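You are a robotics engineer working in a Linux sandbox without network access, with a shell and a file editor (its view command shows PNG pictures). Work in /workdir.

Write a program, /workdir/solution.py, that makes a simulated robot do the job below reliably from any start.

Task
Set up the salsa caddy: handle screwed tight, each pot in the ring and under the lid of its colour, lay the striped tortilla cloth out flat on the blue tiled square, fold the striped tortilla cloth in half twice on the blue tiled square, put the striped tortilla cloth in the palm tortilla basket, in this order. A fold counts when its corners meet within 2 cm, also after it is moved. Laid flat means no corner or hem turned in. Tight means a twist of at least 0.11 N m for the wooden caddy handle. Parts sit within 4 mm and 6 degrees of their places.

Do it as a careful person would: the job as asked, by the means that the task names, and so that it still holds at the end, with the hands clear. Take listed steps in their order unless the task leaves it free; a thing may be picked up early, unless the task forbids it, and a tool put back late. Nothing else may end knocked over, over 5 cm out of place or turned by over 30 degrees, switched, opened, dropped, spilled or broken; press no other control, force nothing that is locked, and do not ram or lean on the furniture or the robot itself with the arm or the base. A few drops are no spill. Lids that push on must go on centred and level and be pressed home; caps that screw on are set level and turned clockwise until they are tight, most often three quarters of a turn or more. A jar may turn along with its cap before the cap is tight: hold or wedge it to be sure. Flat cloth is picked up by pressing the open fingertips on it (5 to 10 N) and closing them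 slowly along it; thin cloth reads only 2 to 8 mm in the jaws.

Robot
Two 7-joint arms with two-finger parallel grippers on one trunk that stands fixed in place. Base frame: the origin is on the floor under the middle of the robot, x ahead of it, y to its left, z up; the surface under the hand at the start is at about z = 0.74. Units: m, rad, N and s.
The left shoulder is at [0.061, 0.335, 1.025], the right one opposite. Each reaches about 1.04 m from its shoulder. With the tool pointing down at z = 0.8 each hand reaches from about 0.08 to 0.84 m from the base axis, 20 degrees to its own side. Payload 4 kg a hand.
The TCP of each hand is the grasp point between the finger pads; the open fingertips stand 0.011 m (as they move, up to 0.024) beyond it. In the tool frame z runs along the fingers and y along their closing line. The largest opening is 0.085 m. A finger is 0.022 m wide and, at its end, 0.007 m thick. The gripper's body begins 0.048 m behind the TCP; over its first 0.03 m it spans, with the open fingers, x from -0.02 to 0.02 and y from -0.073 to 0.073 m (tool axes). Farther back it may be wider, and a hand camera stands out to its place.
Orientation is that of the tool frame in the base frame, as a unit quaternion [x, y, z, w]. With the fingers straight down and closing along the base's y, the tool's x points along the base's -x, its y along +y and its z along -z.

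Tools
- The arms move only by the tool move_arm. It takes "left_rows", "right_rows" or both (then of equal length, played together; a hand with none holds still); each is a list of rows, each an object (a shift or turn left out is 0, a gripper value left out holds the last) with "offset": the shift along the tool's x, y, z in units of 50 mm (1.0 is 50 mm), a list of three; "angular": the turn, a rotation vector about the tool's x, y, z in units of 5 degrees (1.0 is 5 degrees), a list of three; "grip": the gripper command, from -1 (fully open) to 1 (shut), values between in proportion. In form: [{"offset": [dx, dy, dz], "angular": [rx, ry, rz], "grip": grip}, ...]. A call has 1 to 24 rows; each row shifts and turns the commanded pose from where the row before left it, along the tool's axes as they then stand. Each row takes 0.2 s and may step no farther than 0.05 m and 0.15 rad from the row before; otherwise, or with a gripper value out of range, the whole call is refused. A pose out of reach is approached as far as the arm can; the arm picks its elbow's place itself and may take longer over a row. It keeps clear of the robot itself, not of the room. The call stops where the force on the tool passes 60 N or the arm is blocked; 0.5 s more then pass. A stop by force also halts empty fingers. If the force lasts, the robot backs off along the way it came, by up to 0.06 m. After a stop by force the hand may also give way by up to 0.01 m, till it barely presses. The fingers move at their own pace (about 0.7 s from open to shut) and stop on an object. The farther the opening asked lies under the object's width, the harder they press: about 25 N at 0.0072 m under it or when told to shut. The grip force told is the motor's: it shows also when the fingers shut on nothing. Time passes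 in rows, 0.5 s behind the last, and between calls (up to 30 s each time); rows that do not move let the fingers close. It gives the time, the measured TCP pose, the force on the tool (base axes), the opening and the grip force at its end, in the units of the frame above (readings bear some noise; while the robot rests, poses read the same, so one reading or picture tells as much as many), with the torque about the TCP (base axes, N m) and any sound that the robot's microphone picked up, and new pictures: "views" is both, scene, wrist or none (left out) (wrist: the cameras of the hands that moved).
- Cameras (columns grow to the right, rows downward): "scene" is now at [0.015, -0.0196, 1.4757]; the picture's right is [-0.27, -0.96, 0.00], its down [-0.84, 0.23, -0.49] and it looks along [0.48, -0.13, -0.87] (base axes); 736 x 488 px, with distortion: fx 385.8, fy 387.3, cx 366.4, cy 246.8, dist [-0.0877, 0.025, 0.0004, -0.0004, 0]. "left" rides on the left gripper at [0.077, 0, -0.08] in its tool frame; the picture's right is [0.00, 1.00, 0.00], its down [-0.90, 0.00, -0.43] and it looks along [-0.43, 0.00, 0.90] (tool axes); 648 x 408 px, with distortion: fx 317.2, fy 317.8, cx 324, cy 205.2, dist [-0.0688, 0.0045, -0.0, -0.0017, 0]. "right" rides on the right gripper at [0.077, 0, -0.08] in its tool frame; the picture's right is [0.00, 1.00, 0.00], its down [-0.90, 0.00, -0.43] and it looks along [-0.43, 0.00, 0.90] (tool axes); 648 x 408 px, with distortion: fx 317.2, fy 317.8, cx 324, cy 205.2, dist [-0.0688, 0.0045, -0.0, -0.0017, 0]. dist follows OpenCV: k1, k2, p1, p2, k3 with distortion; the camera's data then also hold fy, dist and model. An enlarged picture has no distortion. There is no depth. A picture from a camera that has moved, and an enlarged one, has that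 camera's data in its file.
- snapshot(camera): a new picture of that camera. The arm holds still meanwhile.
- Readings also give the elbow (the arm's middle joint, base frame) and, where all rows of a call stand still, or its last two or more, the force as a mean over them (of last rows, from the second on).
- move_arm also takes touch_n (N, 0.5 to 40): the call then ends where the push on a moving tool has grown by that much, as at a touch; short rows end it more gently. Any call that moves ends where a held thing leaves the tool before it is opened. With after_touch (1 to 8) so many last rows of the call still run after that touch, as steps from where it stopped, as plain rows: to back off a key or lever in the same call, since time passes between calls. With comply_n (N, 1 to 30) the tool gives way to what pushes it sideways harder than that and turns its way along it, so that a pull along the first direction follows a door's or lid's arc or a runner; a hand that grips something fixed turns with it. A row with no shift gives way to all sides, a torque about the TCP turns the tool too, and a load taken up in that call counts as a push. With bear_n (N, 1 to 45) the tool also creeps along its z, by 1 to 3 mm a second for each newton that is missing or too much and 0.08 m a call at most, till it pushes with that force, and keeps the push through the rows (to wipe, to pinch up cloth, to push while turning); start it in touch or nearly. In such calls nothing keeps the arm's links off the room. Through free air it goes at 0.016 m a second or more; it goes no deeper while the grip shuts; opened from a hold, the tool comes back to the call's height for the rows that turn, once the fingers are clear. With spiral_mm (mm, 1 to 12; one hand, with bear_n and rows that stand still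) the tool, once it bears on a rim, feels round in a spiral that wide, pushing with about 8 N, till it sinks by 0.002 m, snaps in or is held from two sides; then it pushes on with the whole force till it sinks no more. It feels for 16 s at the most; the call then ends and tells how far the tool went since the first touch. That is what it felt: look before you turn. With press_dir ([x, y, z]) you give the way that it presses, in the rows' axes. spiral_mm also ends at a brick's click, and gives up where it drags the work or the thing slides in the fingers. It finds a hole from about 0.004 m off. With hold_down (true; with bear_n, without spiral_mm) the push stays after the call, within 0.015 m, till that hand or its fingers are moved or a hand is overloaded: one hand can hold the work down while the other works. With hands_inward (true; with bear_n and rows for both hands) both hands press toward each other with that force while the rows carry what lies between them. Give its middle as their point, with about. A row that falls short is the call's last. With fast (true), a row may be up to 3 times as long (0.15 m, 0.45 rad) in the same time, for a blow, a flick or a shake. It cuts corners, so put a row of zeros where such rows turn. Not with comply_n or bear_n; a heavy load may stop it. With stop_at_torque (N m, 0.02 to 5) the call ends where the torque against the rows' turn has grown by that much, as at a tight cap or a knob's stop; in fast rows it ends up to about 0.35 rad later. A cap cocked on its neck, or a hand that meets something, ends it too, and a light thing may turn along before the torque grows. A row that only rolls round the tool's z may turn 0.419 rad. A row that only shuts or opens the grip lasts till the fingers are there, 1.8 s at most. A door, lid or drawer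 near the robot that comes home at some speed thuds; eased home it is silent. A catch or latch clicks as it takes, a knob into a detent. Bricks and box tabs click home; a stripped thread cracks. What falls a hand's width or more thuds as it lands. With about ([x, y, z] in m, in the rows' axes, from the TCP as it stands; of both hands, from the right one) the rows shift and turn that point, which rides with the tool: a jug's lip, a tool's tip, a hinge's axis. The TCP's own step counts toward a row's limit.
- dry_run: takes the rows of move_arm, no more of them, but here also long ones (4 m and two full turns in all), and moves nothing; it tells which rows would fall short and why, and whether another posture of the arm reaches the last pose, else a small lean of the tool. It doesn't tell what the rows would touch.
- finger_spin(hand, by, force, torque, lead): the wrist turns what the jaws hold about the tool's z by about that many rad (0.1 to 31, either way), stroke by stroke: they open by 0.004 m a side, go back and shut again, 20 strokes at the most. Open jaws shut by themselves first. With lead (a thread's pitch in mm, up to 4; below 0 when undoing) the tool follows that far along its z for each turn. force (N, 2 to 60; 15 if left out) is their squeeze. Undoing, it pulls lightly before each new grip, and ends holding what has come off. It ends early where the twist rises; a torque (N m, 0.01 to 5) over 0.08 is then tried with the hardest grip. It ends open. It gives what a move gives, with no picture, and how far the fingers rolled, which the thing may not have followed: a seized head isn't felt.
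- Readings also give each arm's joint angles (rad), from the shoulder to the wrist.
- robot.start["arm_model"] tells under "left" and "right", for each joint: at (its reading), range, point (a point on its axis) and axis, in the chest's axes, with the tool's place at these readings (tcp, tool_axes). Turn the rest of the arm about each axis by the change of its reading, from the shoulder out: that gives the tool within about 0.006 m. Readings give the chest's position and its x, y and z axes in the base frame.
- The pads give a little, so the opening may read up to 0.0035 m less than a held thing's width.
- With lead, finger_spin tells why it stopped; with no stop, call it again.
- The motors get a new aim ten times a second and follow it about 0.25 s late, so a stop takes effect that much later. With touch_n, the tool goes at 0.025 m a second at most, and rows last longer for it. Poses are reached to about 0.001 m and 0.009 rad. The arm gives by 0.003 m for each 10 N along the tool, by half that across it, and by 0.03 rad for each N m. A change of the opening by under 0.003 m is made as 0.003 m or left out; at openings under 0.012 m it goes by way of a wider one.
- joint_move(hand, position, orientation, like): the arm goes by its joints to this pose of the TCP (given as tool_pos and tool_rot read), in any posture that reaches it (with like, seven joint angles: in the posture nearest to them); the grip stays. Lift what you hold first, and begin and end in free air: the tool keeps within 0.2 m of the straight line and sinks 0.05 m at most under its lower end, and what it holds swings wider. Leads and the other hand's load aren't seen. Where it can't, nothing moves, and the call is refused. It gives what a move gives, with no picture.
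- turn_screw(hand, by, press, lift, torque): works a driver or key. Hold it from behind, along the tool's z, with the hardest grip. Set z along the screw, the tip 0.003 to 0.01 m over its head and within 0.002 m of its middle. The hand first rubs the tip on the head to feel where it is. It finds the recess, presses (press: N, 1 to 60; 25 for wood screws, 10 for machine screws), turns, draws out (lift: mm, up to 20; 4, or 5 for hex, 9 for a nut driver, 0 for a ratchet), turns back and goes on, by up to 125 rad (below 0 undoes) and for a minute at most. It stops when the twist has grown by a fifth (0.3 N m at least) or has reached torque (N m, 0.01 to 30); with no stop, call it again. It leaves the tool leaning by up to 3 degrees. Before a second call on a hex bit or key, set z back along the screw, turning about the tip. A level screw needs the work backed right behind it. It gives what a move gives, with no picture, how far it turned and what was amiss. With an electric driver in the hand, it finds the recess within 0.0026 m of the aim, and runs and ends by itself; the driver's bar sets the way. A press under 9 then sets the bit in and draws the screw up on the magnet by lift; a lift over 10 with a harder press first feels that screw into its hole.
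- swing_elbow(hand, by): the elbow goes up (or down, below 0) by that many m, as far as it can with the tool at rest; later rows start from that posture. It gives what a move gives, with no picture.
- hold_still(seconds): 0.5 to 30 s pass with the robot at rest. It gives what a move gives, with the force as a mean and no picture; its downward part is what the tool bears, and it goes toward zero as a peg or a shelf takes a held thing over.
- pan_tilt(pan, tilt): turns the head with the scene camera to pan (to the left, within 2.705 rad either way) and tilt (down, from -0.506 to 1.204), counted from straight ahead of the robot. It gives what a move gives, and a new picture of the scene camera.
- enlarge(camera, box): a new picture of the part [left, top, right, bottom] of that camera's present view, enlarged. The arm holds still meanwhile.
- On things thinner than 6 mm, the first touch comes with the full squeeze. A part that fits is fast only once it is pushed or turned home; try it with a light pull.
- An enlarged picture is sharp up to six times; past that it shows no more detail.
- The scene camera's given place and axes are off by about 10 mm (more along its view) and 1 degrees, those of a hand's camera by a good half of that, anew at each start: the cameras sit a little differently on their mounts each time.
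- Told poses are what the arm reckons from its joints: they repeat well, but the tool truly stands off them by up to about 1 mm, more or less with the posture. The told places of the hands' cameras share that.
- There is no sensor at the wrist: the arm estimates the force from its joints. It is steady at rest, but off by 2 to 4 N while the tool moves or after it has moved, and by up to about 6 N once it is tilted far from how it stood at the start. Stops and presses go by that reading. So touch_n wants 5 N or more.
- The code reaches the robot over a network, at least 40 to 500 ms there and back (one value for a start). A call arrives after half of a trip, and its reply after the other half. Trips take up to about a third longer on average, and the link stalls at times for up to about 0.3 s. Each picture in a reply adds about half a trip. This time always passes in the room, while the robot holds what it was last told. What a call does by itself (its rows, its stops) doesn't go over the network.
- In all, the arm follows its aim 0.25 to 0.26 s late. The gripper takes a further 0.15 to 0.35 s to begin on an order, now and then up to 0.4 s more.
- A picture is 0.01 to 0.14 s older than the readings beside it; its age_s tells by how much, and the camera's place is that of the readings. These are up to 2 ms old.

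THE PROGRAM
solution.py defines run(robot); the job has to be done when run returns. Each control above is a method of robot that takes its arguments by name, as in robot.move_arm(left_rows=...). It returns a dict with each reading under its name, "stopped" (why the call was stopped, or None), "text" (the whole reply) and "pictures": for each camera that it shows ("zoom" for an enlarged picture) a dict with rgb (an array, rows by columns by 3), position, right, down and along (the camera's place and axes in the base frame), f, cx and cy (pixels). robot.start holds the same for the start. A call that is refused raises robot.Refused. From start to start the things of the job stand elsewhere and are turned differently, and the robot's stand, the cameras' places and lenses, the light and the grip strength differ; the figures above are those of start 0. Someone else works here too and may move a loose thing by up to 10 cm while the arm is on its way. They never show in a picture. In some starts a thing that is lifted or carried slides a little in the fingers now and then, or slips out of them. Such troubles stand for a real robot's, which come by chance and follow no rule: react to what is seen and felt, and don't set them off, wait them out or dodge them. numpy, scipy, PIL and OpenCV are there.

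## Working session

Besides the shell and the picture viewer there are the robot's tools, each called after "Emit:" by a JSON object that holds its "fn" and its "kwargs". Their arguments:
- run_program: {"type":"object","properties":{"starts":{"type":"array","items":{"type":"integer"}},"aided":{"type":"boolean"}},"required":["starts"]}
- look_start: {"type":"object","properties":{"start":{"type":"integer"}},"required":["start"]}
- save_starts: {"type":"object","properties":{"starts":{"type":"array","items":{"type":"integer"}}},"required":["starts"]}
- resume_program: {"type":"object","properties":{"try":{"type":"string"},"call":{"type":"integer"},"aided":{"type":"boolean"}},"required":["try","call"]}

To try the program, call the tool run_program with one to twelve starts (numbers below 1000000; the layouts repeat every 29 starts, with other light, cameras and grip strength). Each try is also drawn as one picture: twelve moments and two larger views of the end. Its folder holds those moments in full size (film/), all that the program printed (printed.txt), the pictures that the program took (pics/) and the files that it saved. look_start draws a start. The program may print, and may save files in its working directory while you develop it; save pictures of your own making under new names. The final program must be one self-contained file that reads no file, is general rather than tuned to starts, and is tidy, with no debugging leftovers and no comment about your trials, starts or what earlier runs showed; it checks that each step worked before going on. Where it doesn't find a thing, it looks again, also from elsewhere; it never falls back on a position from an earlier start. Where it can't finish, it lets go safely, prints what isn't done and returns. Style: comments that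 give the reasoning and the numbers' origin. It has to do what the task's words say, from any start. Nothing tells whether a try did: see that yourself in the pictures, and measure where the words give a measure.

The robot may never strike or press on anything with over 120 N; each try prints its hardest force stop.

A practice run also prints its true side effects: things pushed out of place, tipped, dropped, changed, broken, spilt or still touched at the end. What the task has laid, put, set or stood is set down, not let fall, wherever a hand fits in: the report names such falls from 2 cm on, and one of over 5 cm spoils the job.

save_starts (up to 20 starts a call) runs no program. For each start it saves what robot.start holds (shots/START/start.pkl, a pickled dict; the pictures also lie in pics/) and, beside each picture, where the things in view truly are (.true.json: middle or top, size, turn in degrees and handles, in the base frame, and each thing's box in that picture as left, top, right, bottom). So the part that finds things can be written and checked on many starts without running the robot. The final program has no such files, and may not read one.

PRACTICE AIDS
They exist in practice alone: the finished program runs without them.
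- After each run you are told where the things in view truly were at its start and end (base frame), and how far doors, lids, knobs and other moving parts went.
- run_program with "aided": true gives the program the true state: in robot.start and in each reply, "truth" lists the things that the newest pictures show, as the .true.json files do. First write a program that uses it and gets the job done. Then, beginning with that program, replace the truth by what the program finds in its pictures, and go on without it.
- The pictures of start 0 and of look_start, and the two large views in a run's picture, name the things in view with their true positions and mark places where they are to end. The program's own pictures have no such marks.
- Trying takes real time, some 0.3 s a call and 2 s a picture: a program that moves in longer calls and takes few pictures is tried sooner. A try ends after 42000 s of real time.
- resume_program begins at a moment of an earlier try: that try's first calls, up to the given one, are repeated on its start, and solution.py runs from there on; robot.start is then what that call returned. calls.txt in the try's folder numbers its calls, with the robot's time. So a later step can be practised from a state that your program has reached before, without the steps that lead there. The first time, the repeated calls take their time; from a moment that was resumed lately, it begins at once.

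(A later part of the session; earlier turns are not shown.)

View /workdir/view/a.png

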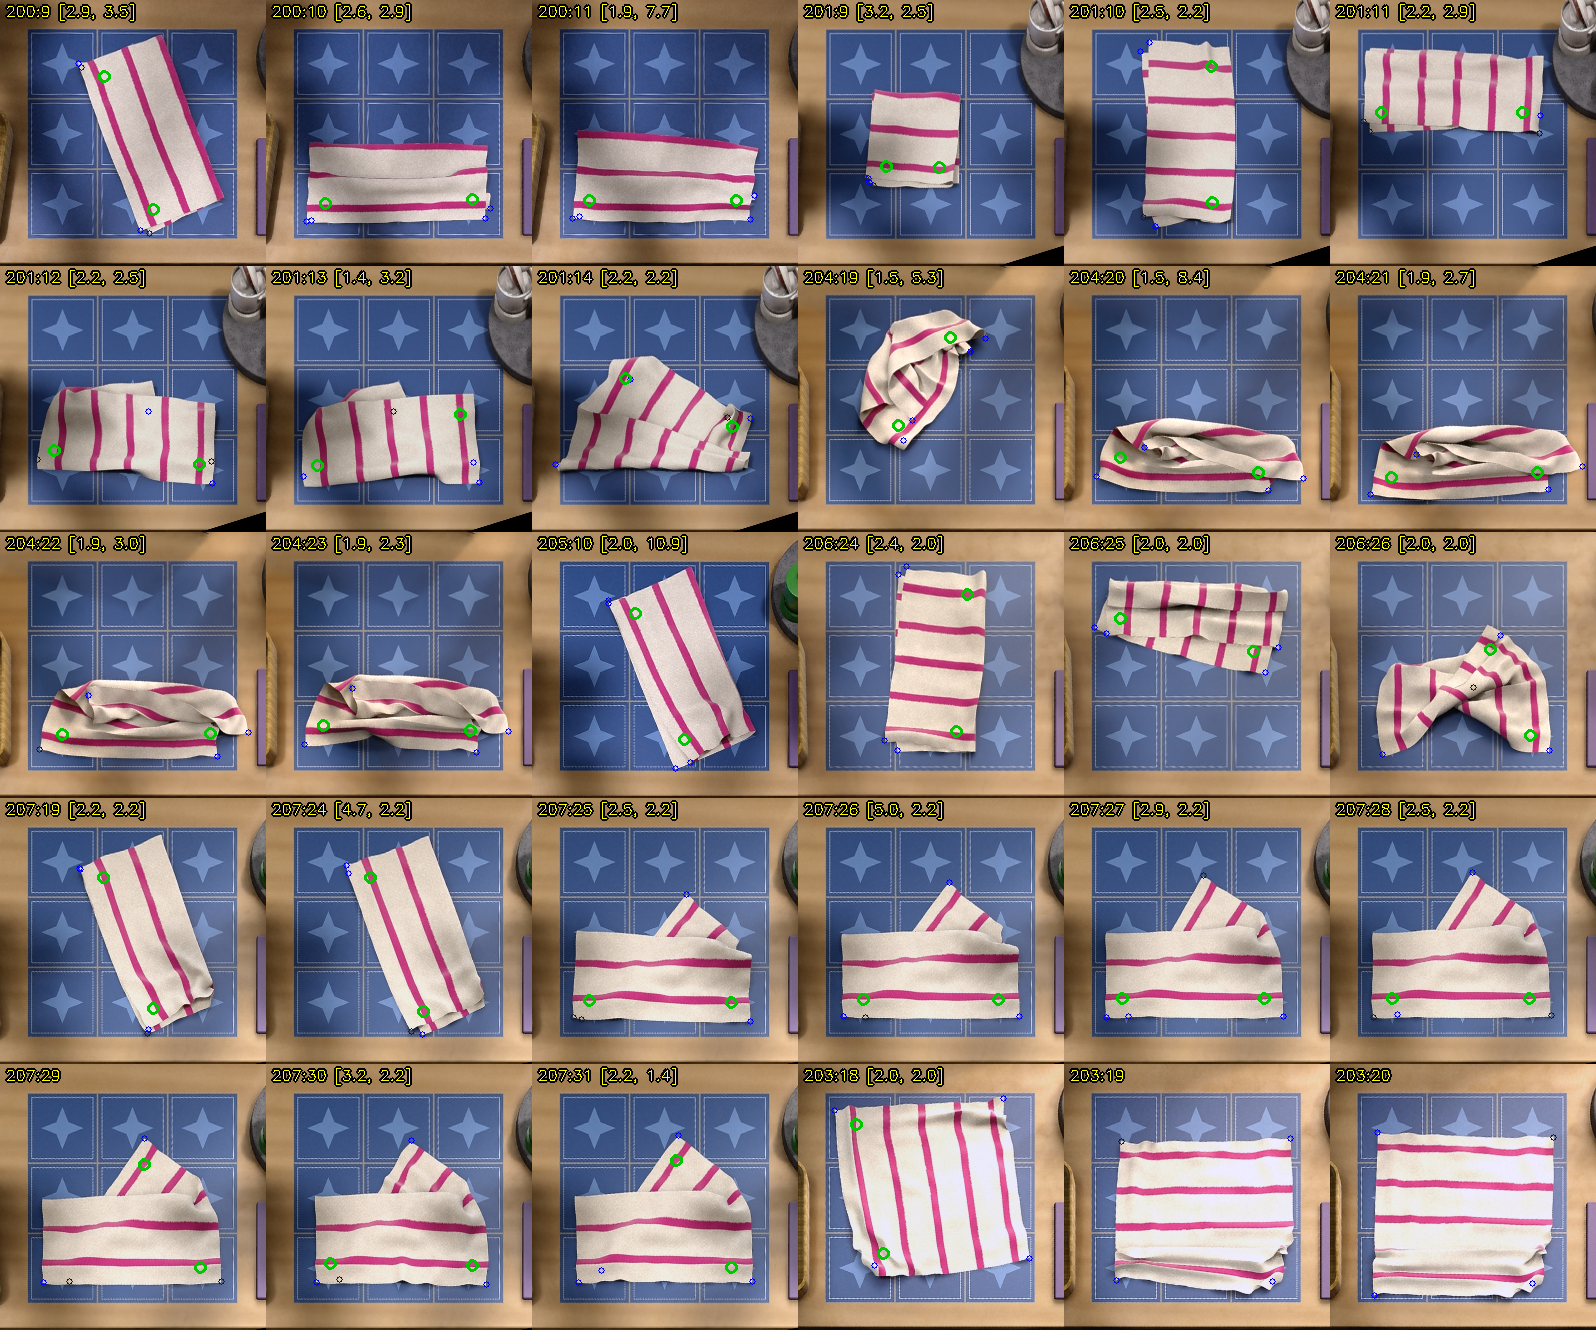

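```bash
cd /workdir/dev; wc -l src/*; cat src/60_cloth.py
```

```text
  150 src/00_head.py
  148 src/10_camera.py
  194 src/20_motion.py
  237 src/30_parts.py
  311 src/40_caddy.py
  228 src/50_sheet.py
  172 src/55_grip.py
  371 src/60_cloth.py
   53 src/90_main.py
 1864 total
# ---------------------------------------------------------------- the cloth's steps

# Ways of laying hanging cloth down, as (x from where its middle is to lie, height of the fingertips).
# They begin at a shallow slope, so that the lower hem is dragged into trailing, and go on at
# 45 degrees, at which the cloth neither slides nor piles up.
LAY_WHOLE = [(-0.18, 0.258), (-0.09, 0.218), (0.058, 0.055), (0.088, 0.025), (0.076, 0.004)]
# A loose layer or a curled corner that lands on the slippery tiles tucks under all the same. Drawn
# up over the table's front edge, 0.215 m from the square's middle, or the basket's rim, it must trail.
WHOLE_OVER_EDGE = [(-0.255, 0.29, 0.3), (-0.255, 0.19, 0.3), (-0.09, 0.13), (0.05, 0.04)] + LAY_WHOLE[-2:]
FOLD_OVER_EDGE = [(-0.245, 0.175, 0.4), (-0.245, 0.06, 0.4), (-0.19, 0.025, 0.4), (0.04, 0.012, 0.4)]
LAY_IN_BASKET = [(-0.115, 0.2), (-0.115, 0.145), (-0.025, 0.095), (0.057, 0.022), (0.066, 0.013)]
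SLACK = 0.014               # a line of the cloth that is seen so much too short has a kink; a smooth one lacks up to 0.012
PATIENCE = 3600             # s of the robot's clock, after which the cloth is given up; one go at it takes about 500


def shaped(sheet, length, width, tolerance):
    """Whether the cloth's outline has these sides, and its stripes show no pleat."""
    return np.all(np.abs(sheet.sides - [length, width] * 2) < tolerance) and sheet.straight > 0.89


def is_flat(sheet):
    """A hem that is turned in takes 0.015 m or more off the sides, and 0.05 off the share that lies open."""
    return shaped(sheet, CLOTH, CLOTH, 0.016) and sheet.blunt.max() < 0.01 and 0.96 < sheet.open < 1.02


def is_halved(sheet):
    """Layers that miss each other by the 2 cm allowed make a side 1 cm longer, or a corner blunt."""
    return shaped(sheet, CLOTH, CLOTH / 2, 0.01) and sheet.blunt.max() < 0.0115


def is_quartered(sheet):
    """The same for the packet. All four corners lie near left, and miss each other mostly along the left side."""
    return shaped(sheet, CLOTH / 2, CLOTH / 2, [0.0085, 0.011, 0.011, 0.011]) and sheet.blunt[1] < 0.0095


class ClothJob:
    """Spreads the cloth on the square, folds it twice and puts it in the basket."""

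    def __init__(self, rig, square, caddy_centre):
        self.rig, self.square = rig, square
        self.stand_back()
        self.beside = [Block(Frame(caddy_centre), 2 * radius, radius, height)       # base with pots, knobs, handle
                       for radius, height in ((BASE_RADIUS, 0.065), (0.073, 0.085), (0.015, 0.143))]
        self.beside += find_board(rig.zoom(square.world((-0.08, -0.3)), 0.22), square)
        # The cloth has 0.027 m to spare on each side of the square; use them to leave the fingers room.
        hem = square.world(np.linspace((-CLOTH / 2, -CLOTH / 2), (CLOTH / 2, -CLOTH / 2), 30))
        crowding = 0.045 - min(block.outside(hem).min() for block in self.beside)
        self.spot = Frame(square.world((0, np.clip(crowding, 0, 0.014))), square.yaw)
        note("board", [(square.local(b.frame.centre), b.straight) for b in self.beside[3:]], crowding)
        self.basket = None
        self.lead = np.zeros(2)     # the side at which the hem that was held last has come to lie

    @property
    def blocks(self):
        """What the hands must keep off: also all that stands 0.055 m or more behind the square."""
        return self.beside + [self.basket, Block(Frame(self.square.world((0.53, 0)), self.square.yaw), 0.6, 0, 0.27)]

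    # ---- looking

    def stand_back(self):
        """Take both hands out of the head's view of the square."""
        rig = self.rig
        if min(rig.pos(hand)[2] for hand in HANDS) < TABLE + 0.19:
            rig.move(Leg({hand: within_reach(hand, *rig.raised(hand, 0.2)) for hand in HANDS}))
        rig.move(Leg({hand: reaching(hand, above((0.46, 0.6 * self.square.centre[1] + 0.38 * SIDE[hand]), 0.31), np.pi)
                      for hand in HANDS}))
        for hand in HANDS:
            rig.unwind(hand)

    def views_of(self, xy):
        """Views of a place left of the square: the head's, then the left hand's from two sides."""
        yield self.rig.zoom(xy, 0.3)
        for shift in (0.0, 0.08):
            yield self.rig.look_from("left", xy + (shift, -shift), 0.45)

    def look_at_basket(self):
        near = self.square.world((-0.06, 0.32))
        for view in self.views_of(near):
            self.basket = find_basket(view, near)
            if self.basket:
                return
        raise Trouble("the basket was not seen")

    def look(self):
        """The cloth on and about the square, or None if it is not there."""
        self.stand_back()
        view = self.rig.zoom(self.square.world((0.02, 0.02)), 0.29)
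        keep_look(view)
        try:
            return Sheet(view, Chart(self.square, (-0.21, 0.25), (-0.25, 0.3), 0.0015), self.beside)
        except Trouble:
            return None

    def on_square(self, sheet):
        return sheet is not None and np.abs(self.square.local(sheet.edge)).max() < SQUARE / 2

    def check_basket(self):
        self.stand_back()
        view = self.rig.look_from("left", self.basket.frame.centre, 0.33)
        keep_look(view)
        inside = Chart(self.basket.frame, (-BASKET / 2, BASKET / 2), (-BASKET / 2, BASKET / 2), 0.001)
        sheet = Sheet(view, inside, (), 0.01, fabric_on_weave)
        note_sheet(self, sheet)
        if not is_quartered(sheet) or self.basket.outside(sheet.edge).max() > -0.002:
            raise Trouble("the cloth is not seen folded in the basket")

    # ---- spreading

    def trail(self, xy, yaw, opening=PINCH):
        """Hang the cloth up by one place and drag it down across the square, which draws a corner out behind."""
        rig, hand = self.rig, "left"
        rig.move(Leg({hand: tips_at(hand, xy, 0.17, yaw)}, opening=opening), Leg({hand: tips_at(hand, xy, 0.014, yaw)}, 0.12))
        if not pinch(rig, {hand: tips_at(hand, xy, 0, yaw)}):
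            raise Trouble("the pinch got no cloth")
        rig.go(hand, tips_at(hand, xy + 0.1 * (self.spot.centre - xy), 0.32, yaw), 0.18)
        self.drag_down(hand)

    def drag_down(self, hand):
        start, end = self.spot.world([(-0.15, -0.07), (0.12, 0.1)])
        yaw = np.pi - 0.6 * SIDE[hand]
        self.rig.move(Leg({hand: tips_at(hand, self.spot.world((0.03, 0.08)), 0.41, yaw)}, 0.18),
                      Leg({hand: tips_at(hand, start, 0.39, yaw)}, 0.12))
        check_hold(self.rig, [hand])
        self.rig.move(*(Leg({hand: tips_at(hand, start + share * (end - start), 0.39 - 0.38 * share, yaw)}, 0.15)
                        for share in (0.25, 0.5, 0.75, 1)))
        self.rig.move(Leg({hand: None}, opening=PINCH, rows=4), Leg({hand: tips_at(hand, end, 0.2, yaw)}, 0.15))

    def trail_by_any(self, grips, opening=PINCH):
        """Trail the cloth by the first of these (place, yaw) at which the left hand has room."""
        for xy, yaw in grips:
            for turn in sorted((yaw, yaw + np.pi), key=lambda angle: abs(wrist_turn("left", xy, angle))):
                if room("left", tips_at("left", xy, 0, turn), self.blocks) > 0.012 and abs(wrist_turn("left", xy, turn)) < 2.7:
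                    return self.trail(xy, turn, opening)
        raise Trouble("there is no room for a hand at the cloth")

    def fetch(self):
        """Bring the cloth to the square from wherever it lies."""
        chart = Chart(self.square, (-0.22, 0.45), (-0.3, 0.6), 0.002)
        for view in self.views_of(self.square.world((0.12, 0.33))):
            stripes = find_stripes(view, chart, 0.03)
            if stripes is not None:
                break
        else:
            raise Trouble("the cloth was not seen")
        # Seen from straight above, the heap's unknown height no longer shifts it.
        closer = find_stripes(self.rig.look_from("left", stripes.mean(axis=0), 0.33), chart, 0.03)
        stripes = stripes if closer is None else closer
        middle = stripes.mean(axis=0) + 0.015 * unit(self.square.centre - stripes.mean(axis=0))
        self.trail_by_any(((xy, np.pi) for xy in [middle] + sorted(stripes[::10], key=lambda xy: dist(xy, middle))), 0.05)

    def plan_spread(self, places, inward):
        """The pair that takes the cloth by two places, and the direction (+1: away from the robot)
        in which it is then laid: the held hem goes first, so that its tuck opens outward."""
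        plans = []
        for left, right in (places, places[::-1]):
            start = station(left, right)
            way = -np.sign(toward(start[2]) @ inward)
            if abs(start[2]) < CROSSED:
                route = stations(self.spot, start[3], [(-0.19 * way, 0.3), (0.12 * way, 0.004)])
                plans.append((Pair(self.rig, self.blocks, [start] + route), way))
        return max(plans, key=lambda plan: plan[0].margin + 0.002 * plan[1])

    def spread(self, pair, way, over_edge):
        """Hang the cloth up by two places, draw it taut between them and lay it down on the square."""
        rig, span = self.rig, pair.place[3]
        pair.come_down()
        if not pair.pinch(pair.place):
            pair.smooth_out(pair.place)
            raise Trouble("a pinch got no cloth")
        hang = np.hypot(CLOTH, CLOTH - span)        # down to the farthest corner
        pair.lift(0.16, stations(self.spot, span, [(-0.04 * way, hang + 0.02)])[0])
        if span < CLOTH - 2 * INSET - 0.015:
            taut = pair.glide([altered(pair.place, CLOTH - 2 * INSET)], 0.015, touch_n=5)
            span = dist(*(rig.pos(hand) + fingertips(0) * rig.rot(hand)[:, 2] for hand in HANDS)) - 0.01 * taut
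            note("stretched", taut, span, [rig.opening(hand) for hand in HANDS])
            check_hold(rig, HANDS)
            pair.glide([altered(pair.place, span)])
        path = [(way * x, z) for x, z in [(-0.19, hang - 0.008)] + LAY_WHOLE]
        pair.glide(stations(self.spot, span, WHOLE_OVER_EDGE if over_edge else path))
        check_hold(rig, HANDS)
        # The last step back has brushed the hem outward; the hands go on and apart as they open.
        pair.smooth_out(stations(self.spot, span + 0.008, [(0.12 * way, 0.004)])[0])

    def pulls(self, sheet):
        """For each hem and diagonal: its number, how much it needs a pull, the places to press on,
        and where these must go to have it taut."""
        for side in range(4):
            ends = [side, (side + 1) % 4]
            first, second = sheet.corners[ends]
            hem, outward = Frame(first, heading(second - first)), toward(self.spot.yaw + (side + 1) * np.pi / 2)
            local = hem.local(sheet.edge)
            reach = local[np.abs(local[:, 1]) < 0.016, 0]
            low, high = reach.min(), reach.max()
            places = hem.world([(low - 0.003, 0.012), (high + 0.003, 0.012)])       # on its outermost 8 mm
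            shares = 0.003 + np.maximum([low, dist(first, second) - high], 0)       # the blunter end goes farther
            apart = np.clip(CLOTH + 0.006 - (high - low), 0.012, 0.045) * shares / shares.sum() * [-1, 1]
            # A hem is also drawn out toward its place, the more urgently if the opposite one lies beyond its own.
            short = CLOTH / 2 - 0.012 - (places - self.spot.centre) @ outward
            beyond = np.max((self.spot.centre - sheet.ends) @ outward) - CLOTH / 2
            yield (side, max(CLOTH - dist(*sheet.ends[ends]), beyond - 0.006), places,
                   places + np.outer(apart, hem.axes[0]) - np.outer(np.maximum(short, 0.002), hem.axes[1]))
        # Unequal diagonals make the first fold's halves miss each other lengthwise; the bend that they take
        # acts like 4 mm more on the first one. The shorter one is pulled after all hems.
        skew = dist(*sheet.corners[::2]) - dist(*sheet.corners[1::2]) + 0.004
        ends = sheet.ends[int(skew > 0)::2]
        lack, outward = np.clip(np.sqrt(2) * CLOTH - dist(*ends), 0.008, 0.024), unit(ends - ends[::-1])
        for inset in (0.005, 0.025):
            yield 4, SLACK * (abs(skew) > 0.007), ends - inset * outward, ends + (lack / 2 - inset) * outward

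    def stretch(self, sheet, done):
        """Make the most needed pull that is not yet `done`. That takes out pleats, and the kinks that
        pinches leave near corners, which no hanging undoes. Returns whether there was one to make."""
        for line, need, places, goals in sorted(self.pulls(sheet), key=lambda pull: -pull[1]):
            if need >= SLACK and line not in done:
                routes = [[station(*places[::order]), station(*goals[::order])] for order in (1, -1)]
                pair, end = max(((Pair(self.rig, self.blocks, route), route[1]) for route in routes
                                 if abs(route[0][2]) < CROSSED), key=lambda plan: plan[0].margin)
                note("act", "S%d:%d%s" % (line, need * 1000, "" if pair.margin > 0.002 else "x"))
                if pair.margin > 0.002:
                    done.add(line)
                    pair.come_down(0.005)
                    pair.slide(end, 9)
                    pair.leave()
                    return True
        return False

    def open_further(self, sheet, idle):
        """Spread the cloth by its best handhold, or trail it if it has none. The hem that was held
        last may lie turned in, which can't be told by its looks; its marks are lowered. The more
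        rounds have been `idle`, the more chance has a say, so that a vain choice is not made for ever."""
        luck = np.random.default_rng(len(sheet.edge))
        chance = 0.03 + idle * (0.06 if sheet.open < 0.75 else 0.03)
        inset = INSET - min(0.008, 0.004 * idle) * (sheet.open < 0.6)       # farther out, a pinch takes fewer layers
        nearly = sheet.open > 0.8       # then it is to go over the edge, which it can't by its near hem
        holds = [(mark + 0.2 * min(self.lead @ inward, 0) - 0.25 * nearly * max(self.spot.axes[0] @ inward, 0)
                  + chance * luck.normal(), places, inward) for mark, places, inward in sheet.handholds(inset)]
        least, self.lead = 3 * chance * luck.random(), np.zeros(2)
        for mark, places, inward in sorted(holds, key=lambda hold: -hold[0])[:8]:
            if mark > least and dist(*places) > 0.075:
                pair, way = self.plan_spread(places, inward)
                note("hold", mark, self.square.local(places).tolist(), way, pair.margin)
                if pair.margin > 0.004:
                    self.lead = way * self.spot.axes[0]
                    return self.spread(pair, way, nearly and way > 0)
        tips = sorted(sheet.tips, key=lambda tip: -tip.true - 4 * dist(tip.point, sheet.centre) + 2 * chance * luck.normal())
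        note("trail")
        return self.trail_by_any([(tip.point + 0.055 * tip.inward, heading(tip.inward) + np.pi / 2) for tip in tips]
                                 + [(sheet.centre, np.pi)])

    def flatten(self):
        best, idle, done = 0, 0, set()
        while self.rig.state["clock"] < PATIENCE:
            sheet = self.look()
            self.look_at_basket()
            note_sheet(self, sheet)
            try:
                if sheet is None or np.abs(self.square.local(sheet.centre)).max() > SQUARE / 2:
                    self.fetch()
                elif sheet.open > 0.78 and sheet.blunt.max() < 0.025 and self.stretch(sheet, done):
                    continue
                elif self.on_square(sheet) and is_flat(sheet):
                    return sheet
                else:
                    best, idle = (sheet.open, 0) if sheet.open > best + 0.03 or idle > 4 else (best, idle + 1)
                    done.clear()
                    self.open_further(sheet, idle)
            except Trouble as trouble:
                print(f"flatten: {trouble}")
                self.recover()
        raise Trouble("the cloth did not come to lie flat")

    def recover(self):
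        """After a slip or a stop: lay down what a hand still holds, and free both hands."""
        rig = self.rig
        holding = [hand for hand in HANDS if HELD < rig.opening(hand) < 0.011 and rig.pos(hand)[2] > TABLE + 0.07][:1]
        free = [hand for hand in HANDS if hand not in holding]
        rig.move(Leg(dict.fromkeys(free), opening=PINCH, rows=4))
        rig.move(Leg({hand: within_reach(hand, *rig.raised(hand, 0.3 if holding else 0.2)) for hand in HANDS}))
        apart = np.append(rig.pos("left")[:2] - rig.pos("right")[:2], 0)
        shift = unit(apart) * max(0.0, 0.28 - np.linalg.norm(apart)) / len(free)
        rig.move(Leg({hand: within_reach(hand, *rig.shifted(hand, SIDE[hand] * shift)) for hand in free}))
        for hand in free:
            rig.home(hand)
        for hand in holding:
            self.drag_down(hand)

    # ---- folding

    def carry_doubled(self, start, paths, opening, least=HELD, shift=(0, 0), **how):
        """Pinch the cloth at a station, let it hang from there, and lay it down along the paths,
        each of which comes with its frame. If a pinch misses, or the left jaws read under `least`,
        the ridge is smoothed out again instead. Returns whether the cloth was carried."""
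        route = [place for frame, path in paths for place in stations(frame, start[3] - 0.001, path)]
        pair = Pair(self.rig, self.blocks, [start, route[0], altered(route[-1], height=0.05)])
        pair.come_down(opening)
        if not pair.pinch(start + [*shift, 0, 0, 0, 0], **how) or self.rig.opening("left") < least:
            pair.smooth_out(start, opening + 0.01)
            return False
        peek(self.rig)
        pair.lift(route[0][4], route[0])
        peek(self.rig)
        pair.glide(route[1:], 0.1)
        check_hold(self.rig, HANDS)
        pair.let_go(0.022)
        return True

    def fold_first(self, sheet, wider, _):
        """A pinch holds the cloth doubled, so a hem that is carried over comes down turned in.
        Instead the cloth is pinched on the line of the fold: its halves then hang side by side,
        and are laid down together."""
        left, right = sheet.corners[[0, 1]].mean(axis=0), sheet.corners[[2, 3]].mean(axis=0)
        start = station(left + 0.026 * unit(right - left), right + 0.026 * unit(left - right))
        # They take a bend to the right about their inner end, which brings the next fold across the robot.
        pivot, yaw = self.square.world((-0.125, -0.1)), self.square.yaw
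        bend = [Frame(pivot + 0.14 * toward(yaw + np.pi / 2 - turn), yaw - turn) for turn in np.linspace(0, 1.2, 7)]
        paths = [(Frame(self.square.world((0, 0.04)), yaw), FOLD_OVER_EDGE[:2]),
                 *((frame, [(0, 0.04, 0.2)]) for frame in bend), (bend[-1], [(0.035, 0.012, 0.1)])]
        return self.carry_doubled(start, paths, PINCH + wider)

    def fold_second(self, sheet, wider, least):
        """The left side is the open one. The fingers hardly drag the lower layer there; it gets
        into the pinch only if that is well in from the hem, wide, and pressed hard."""
        left, right = sheet.corners[[0, 1]].mean(axis=0), sheet.corners[[2, 3]].mean(axis=0)
        start = station(left + 0.03 * unit(right - left), right + 0.016 * unit(left - right))
        return self.carry_doubled(start, [(self.spot, FOLD_OVER_EDGE)], PINCH + 0.005 + wider, least, force=16, layered=True)

    def put_away(self, sheet, wider, least):
        """Take the packet by its last fold. The inner fingers stay in place while the outer ones
        push the fold up against them, so that the layers don't slide on each other."""
        self.look_at_basket()
        left, _, _, right = sheet.corners
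        across, opening = unit(left - right), PINCH + wider
        start = station(left - 0.022 * across, right + 0.018 * across)
        start[:2] -= (opening / 2 - 0.017) * toward(start[2])
        return self.carry_doubled(start, [(self.basket.frame, LAY_IN_BASKET)], opening, least,
                                  (0.003 - opening / 2) * toward(start[2]), force=8, layered=True)

    def carry_out(self, step, sheet):
        """A missed pinch leaves the cloth as it was, and is tried again with wider jaws; in the end
        a thin one is taken too, and the next look decides."""
        for wider, least in ((0, DOUBLE), (0.005, DOUBLE), (0.01, HELD)):
            carried = step(sheet, wider, least)
            note("act", step.__name__ + ("" if carried else "x"))
            if carried:
                return
            sheet = self.look()
            note_sheet(self, sheet)
            if not self.on_square(sheet):
                break
        raise Trouble("the pinches did not get the cloth")

    def go_through(self):
        sheet = self.flatten()
        for fold, is_done in ((self.fold_first, is_halved), (self.fold_second, is_quartered)):
            self.carry_out(fold, sheet)
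            sheet = self.look()
            note_sheet(self, sheet)
            if not (self.on_square(sheet) and is_done(sheet)):
                raise Trouble("the corners do not meet after a fold")
        self.carry_out(self.put_away, sheet)
        self.check_basket()

    def do(self):
        """Layers can't be shifted one by one, so after any miss the cloth is spread out anew."""
        while self.rig.state["clock"] < PATIENCE:
            try:
                return self.go_through()
            except Trouble as trouble:
                print(f"cloth: {trouble}")
                self.recover()
        raise Trouble("the time for the cloth is up")
```

```bash
cd /workdir/dev; cat src/55_grip.py src/90_main.py
```

```text
# ---------------------------------------------------------------- holding the cloth

PINCH = 0.04                # opening from which flat cloth buckles up surely, in a ridge 2 cm high
HELD = 0.0009               # shut jaws read 0, or 0.0015 and more with cloth in them
DOUBLE = 0.0022             # a ridge of one layer reads 0.0015 to 0.0021, one of two layers more
CROSSED = 1.7               # the line between the hands can't turn farther: the forearms would meet
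# A hand as balls (x, y, z, radius) in its tool frame, measured in pictures: fingers and their
# links, the camera and its bracket, the box opposite to that, the body and the wrist.
HAND_SHAPE = np.array([(0, 0.02, 0.008, 0.014), (0, -0.02, 0.008, 0.014), (0, 0.035, -0.025, 0.018),
                       (0, -0.035, -0.025, 0.018), (0, 0.045, -0.06, 0.025), (0, -0.045, -0.06, 0.025),
                       (0.08, 0, -0.088, 0.024), (0.06, 0, -0.125, 0.025), (-0.042, 0, -0.085, 0.026),
                       (0, 0, -0.1, 0.045), (0, 0, -0.16, 0.05), (0, 0, -0.23, 0.06), (0, 0, -0.31, 0.07)])


def hand_balls(hand, pose):
    """The hand's balls in the base frame, and one more for the forearm, on its way to the shoulder."""
    balls = np.column_stack([pose[0] + HAND_SHAPE[:, :3] @ pose[1].T, HAND_SHAPE[:, 3]])
    return np.vstack([balls, balls[-1] + [*0.11 * unit(SHOULDER[hand][:2] - balls[-1, :2]), 0, -0.02]])


def tips_at(hand, xy, height, yaw, lean=(0, 0, 0)):
    """The pose that has the fingertips at this place; on the table, level with each other if it can be."""
    arguments = hand, above(xy, height), pointing_down(yaw, lean), (0, 0, fingertips(PINCH / 2))
    pose = within_reach(*arguments, level_jaws=height < 0.03 and abs(arguments[2][2, 1]) < 0.01)
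    return pose if pose[1][2, 2] < -np.cos(0.62) else within_reach(*arguments)


def room(hand, pose, blocks):
    """The hand's gap to the blocks. A lean that lifts a fingertip off the table counts as no room."""
    gap = min(block.clearance(hand_balls(hand, pose)) for block in blocks)
    return min(gap, 0.2 - abs(pose[1][2, 1])) if (pose[0] + fingertips(0) * pose[1][:, 2])[2] < TABLE + 0.0075 else gap


def press(rig, hands, force):
    """Bear on the table with the fingertips; the push takes a second or two to build up."""
    for _ in range(5):
        rig.move(Leg(dict.fromkeys(hands), rows=4), bear_n=force)
        if min(rig.force(hand)[2] for hand in hands) > force - 2:
            return


def level_with(rig, poses):
    """The poses, at the height at which the hands now bear on the table."""
    return {hand: (np.append(pos[:2], rig.pos(hand)[2]), rot) for hand, (pos, rot) in poses.items()}


def pinch(rig, goals, force=7, layered=False):
    """Press on the cloth and close slowly along it, while the hands slide to their goals. For the
    last 0.012 m the press is eased, or the cloth would climb up outside the fingers and keep a kink;
    not so if it is `layered`, since the lower layers would slide out. The jaws shut in two steps:
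    they give their full squeeze only to what they meet within 0.006 m. Returns whether every hand has got some."""
    hands = list(goals)
    press(rig, hands, force)
    goals = level_with(rig, goals)
    for _ in range(3):
        with contextlib.suppress(Slipped):      # a heap that gives way between the fingers is reported so too
            width = max(rig.opening(hand) for hand in hands)
            gather = Leg(goals, opening=(width, 0.012), rows=max(1, (width - 0.012) / 0.0041))
            if layered:
                rig.move(gather, Leg(goals, opening=0.005, rows=3), Leg(goals, opening=0, rows=4), bear_n=force)
            else:
                rig.move(gather, bear_n=force)
                rig.move(*(Leg({hand: rig.shifted(hand, rise * UP) for hand in hands}, opening=opening, rows=rows)
                           for rise, opening, rows in ((0.0025, None, 1), (0.0035, 0.005, 3), (0.005, 0, 4))))
            break
    note("pinch", [rig.opening(hand) for hand in hands], [rig.state[hand + "_finger_force"] for hand in hands])
    return min(rig.opening(hand) for hand in hands) > HELD


def check_hold(rig, hands):
    if min(rig.opening(hand) for hand in hands) < HELD:
        raise Slipped("the cloth slipped out of the fingers")


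def station(left, right, height=0.004):
    """Where two hands stand together: x and y of their middle, the direction that has the left hand
    on its left, their distance, the height of their fingertips, and how far they lean ahead."""
    return np.array([*(left + right) / 2, wrap(heading(left - right) - np.pi / 2), dist(left, right), height, 0])


def altered(place, span=None, height=None):
    return np.array([*place[:3], place[3] if span is None else span, place[4] if height is None else height, place[5]])


def stations(frame, span, path):
    """The stations of a path that is given as (x in the frame, height) or (x, height, lean)."""
    return [np.array([*frame.world((x, 0)), frame.yaw, span, height, sum(lean)]) for x, height, *lean in path]


class Pair:
    """Both hands moving as one, their jaws closing across the line between them. Each has its
    camera on the outside or (flipped) on the inside, as suits the stations on its `route` best."""

    def __init__(self, rig, blocks, route):
        self.rig, self.blocks, self.place = rig, blocks, route[0]
        options = []
        for self.flips in itertools.product((0, np.pi), repeat=2):
            gaps, poses = zip(*map(self.stand, route))
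            turns = np.unwrap([[wrist_turn(hand, pos, yaw_and_lean(rot)[0]) for hand, (pos, rot) in both.items()]
                               for both in poses], axis=0)
            options.append((min(*gaps, 0.05 * (3.15 - np.abs(turns).max())) - 1e-4 * sum(self.flips), self.flips))
        self.margin, self.flips = max(options)

    def stand(self, place):
        """The least gap and the hands' poses at a station. The hands lean about their closing
        lines, no more than keeps them 0.015 m off each other and off what stands about."""
        frame, leans = Frame(place[:2], place[2]), np.arange(-0.45, 0.46, 0.05)
        yaws = place[2] + np.add(self.flips, (-np.pi / 2, np.pi / 2))
        poses = [[tips_at(hand, frame.world((0, SIDE[hand] * place[3] / 2)), place[4], yaw,
                          lean * pointing_down(yaw)[:, 1] + place[5] * np.append(frame.axes[1], 0))
                  for lean in leans] for hand, yaw in zip(HANDS, yaws)]
        left, right = (np.array([hand_balls(hand, pose) for pose in side]) for hand, side in zip(HANDS, poses))
        left, right = left[:, None, :, None], right[None, :, None, :]
        between = (np.linalg.norm(left[..., :3] - right[..., :3], axis=-1) - left[..., 3] - right[..., 3]).min(axis=(2, 3))
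        free = np.minimum.outer(*([room(hand, pose, self.blocks) for pose in side] for hand, side in zip(HANDS, poses)))
        gaps, slant = np.minimum(np.minimum(between, free), 0.015), np.add.outer(leans ** 2, leans ** 2)
        best = np.unravel_index(np.argmax(gaps - 0.04 * slant), gaps.shape)
        return gaps[best] - 0.01 * slant[best], {hand: side[number] for hand, side, number in zip(HANDS, poses, best)}

    def glide(self, route, speed=0.13, opening=None, **options):
        legs = []
        for place in route:
            steps = np.linspace(self.place, place, 2 + int(abs(place[2] - self.place[2]) / 0.24))[1:]
            legs += [Leg(self.stand(step)[1], speed if self.place[4] > 0.055 else speed / 2, opening) for step in steps]
            self.place = place
        return self.rig.move(*legs, **options)

    def come_down(self, opening=PINCH):
        """The hands turn while they are well apart, and above the caddy's handle (0.142 m)."""
        note("pair", self.place, self.flips, self.margin)
        if self.margin < 0:
            raise Trouble("there is no room for the hands at the cloth")
        self.glide([altered(self.place, max(self.place[3], 0.26), 0.19), altered(self.place, height=0.16),
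                    altered(self.place, height=0.026),
                    altered(self.place, height=0.004 + fingertips(opening) - fingertips(PINCH))], 0.2, opening)

    def lift(self, height, then):
        self.glide([altered(self.place, height=height), then])
        self.rig.move(Leg(dict.fromkeys(HANDS), rows=3))        # lets the cloth stop swinging
        note("lifted", [self.rig.opening(hand) for hand in HANDS])
        check_hold(self.rig, HANDS)

    def pinch(self, place, **how):
        self.place = place
        return pinch(self.rig, self.stand(place)[1], **how)

    def slide(self, place, force, **jaws):
        """Move with the fingertips pressed on: they grip the cloth better than the table does."""
        press(self.rig, HANDS, force)
        self.place = place
        self.rig.move(Leg(level_with(self.rig, self.stand(place)[1]), 0.04, **jaws), bear_n=force)

    def smooth_out(self, place, opening=PINCH):
        """Opening the jaws on the table draws the pinched ridge out flat."""
        with contextlib.suppress(Slipped):      # the ridge is meant to leave them
            self.slide(place, 8, opening=(0.004, opening), rows=8)
        self.leave()

    def let_go(self, opening):
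        self.rig.move(Leg(dict.fromkeys(HANDS), opening=opening, rows=4))
        self.leave()

    def leave(self):
        """The jaws open on the way up, so that no crease stays wedged between them."""
        for place, opening in ((altered(self.place, height=0.025), None), (altered(self.place, height=0.16), PINCH),
                               (altered(self.place, max(self.place[3], 0.26), 0.2), None)):
            try:
                self.glide([place], 0.2, opening)
            except Slipped:     # open fingers that come off the cloth can be reported so too
                self.glide([place], 0.2, opening)


# ---------------------------------------------------------------- the job

def find_workplace(rig):
    """Find the tiled square with the head, then use its stars to calibrate all three cameras."""
    for hand in HANDS:
        rig.home(hand)
    for aim in ((0.5, 0.0), (0.5, 0.25), (0.5, -0.25), (0.8, 0.0)):
        square = find_square(rig.turn_head(np.array(aim)))
        if square:
            break
    else:
        raise Trouble("the blue tiled square was not seen")
    rig.turn_head(square.world((0, 0.05)))
    views = [rig.zoom(square.centre, 0.25)]
    for hand in HANDS:
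        views += [rig.look_from(hand, square.world((x, y * SIDE[hand])), height, np.pi + turn * SIDE[hand])
                  for x, y, height, turn in ((0, 0.03, 0.4, 1.57), (0, 0.15, 0.36, 0), (0.04, 0, 0.3, 0),
                                             (0, -0.15, 0.36, 0), (0, 0, 0.4, -1.57))]
        rig.home(hand)
    square, rig.mounts = calibrate(views, square)
    return square


def persist(step, *arguments, tries=4):
    """Run a step, which looks anew each time, until it works."""
    for left in range(tries - 1, -1, -1):
        try:
            return step(*arguments)
        except Trouble as trouble:
            print(f"{step.__name__}: {trouble}")
            if not left:
                raise


def run(robot):
    rig = Rig(robot)
    undone = ["handle", *(f"{colour} {kind}" for kind in ("pot", "lid") for colour in COLOURS), "cloth"]
    try:
        square = persist(find_workplace, rig)
        caddy = Caddy(rig, square)
        persist(caddy.mount_handle)
        undone.remove("handle")
        for colour, kind in itertools.product(persist(caddy.order), ("pot", "lid")):
            persist(caddy.place, kind, colour)
            undone.remove(f"{colour} {kind}")
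        rig.home(caddy.hand)
        persist(ClothJob(rig, square, caddy.layout.stud).do)
        undone.remove("cloth")
    except Trouble:
        print("Not done:", ", ".join(undone))
    for hand in HANDS:
        rig.go(hand, opening=OPEN)
        rig.home(hand)
```

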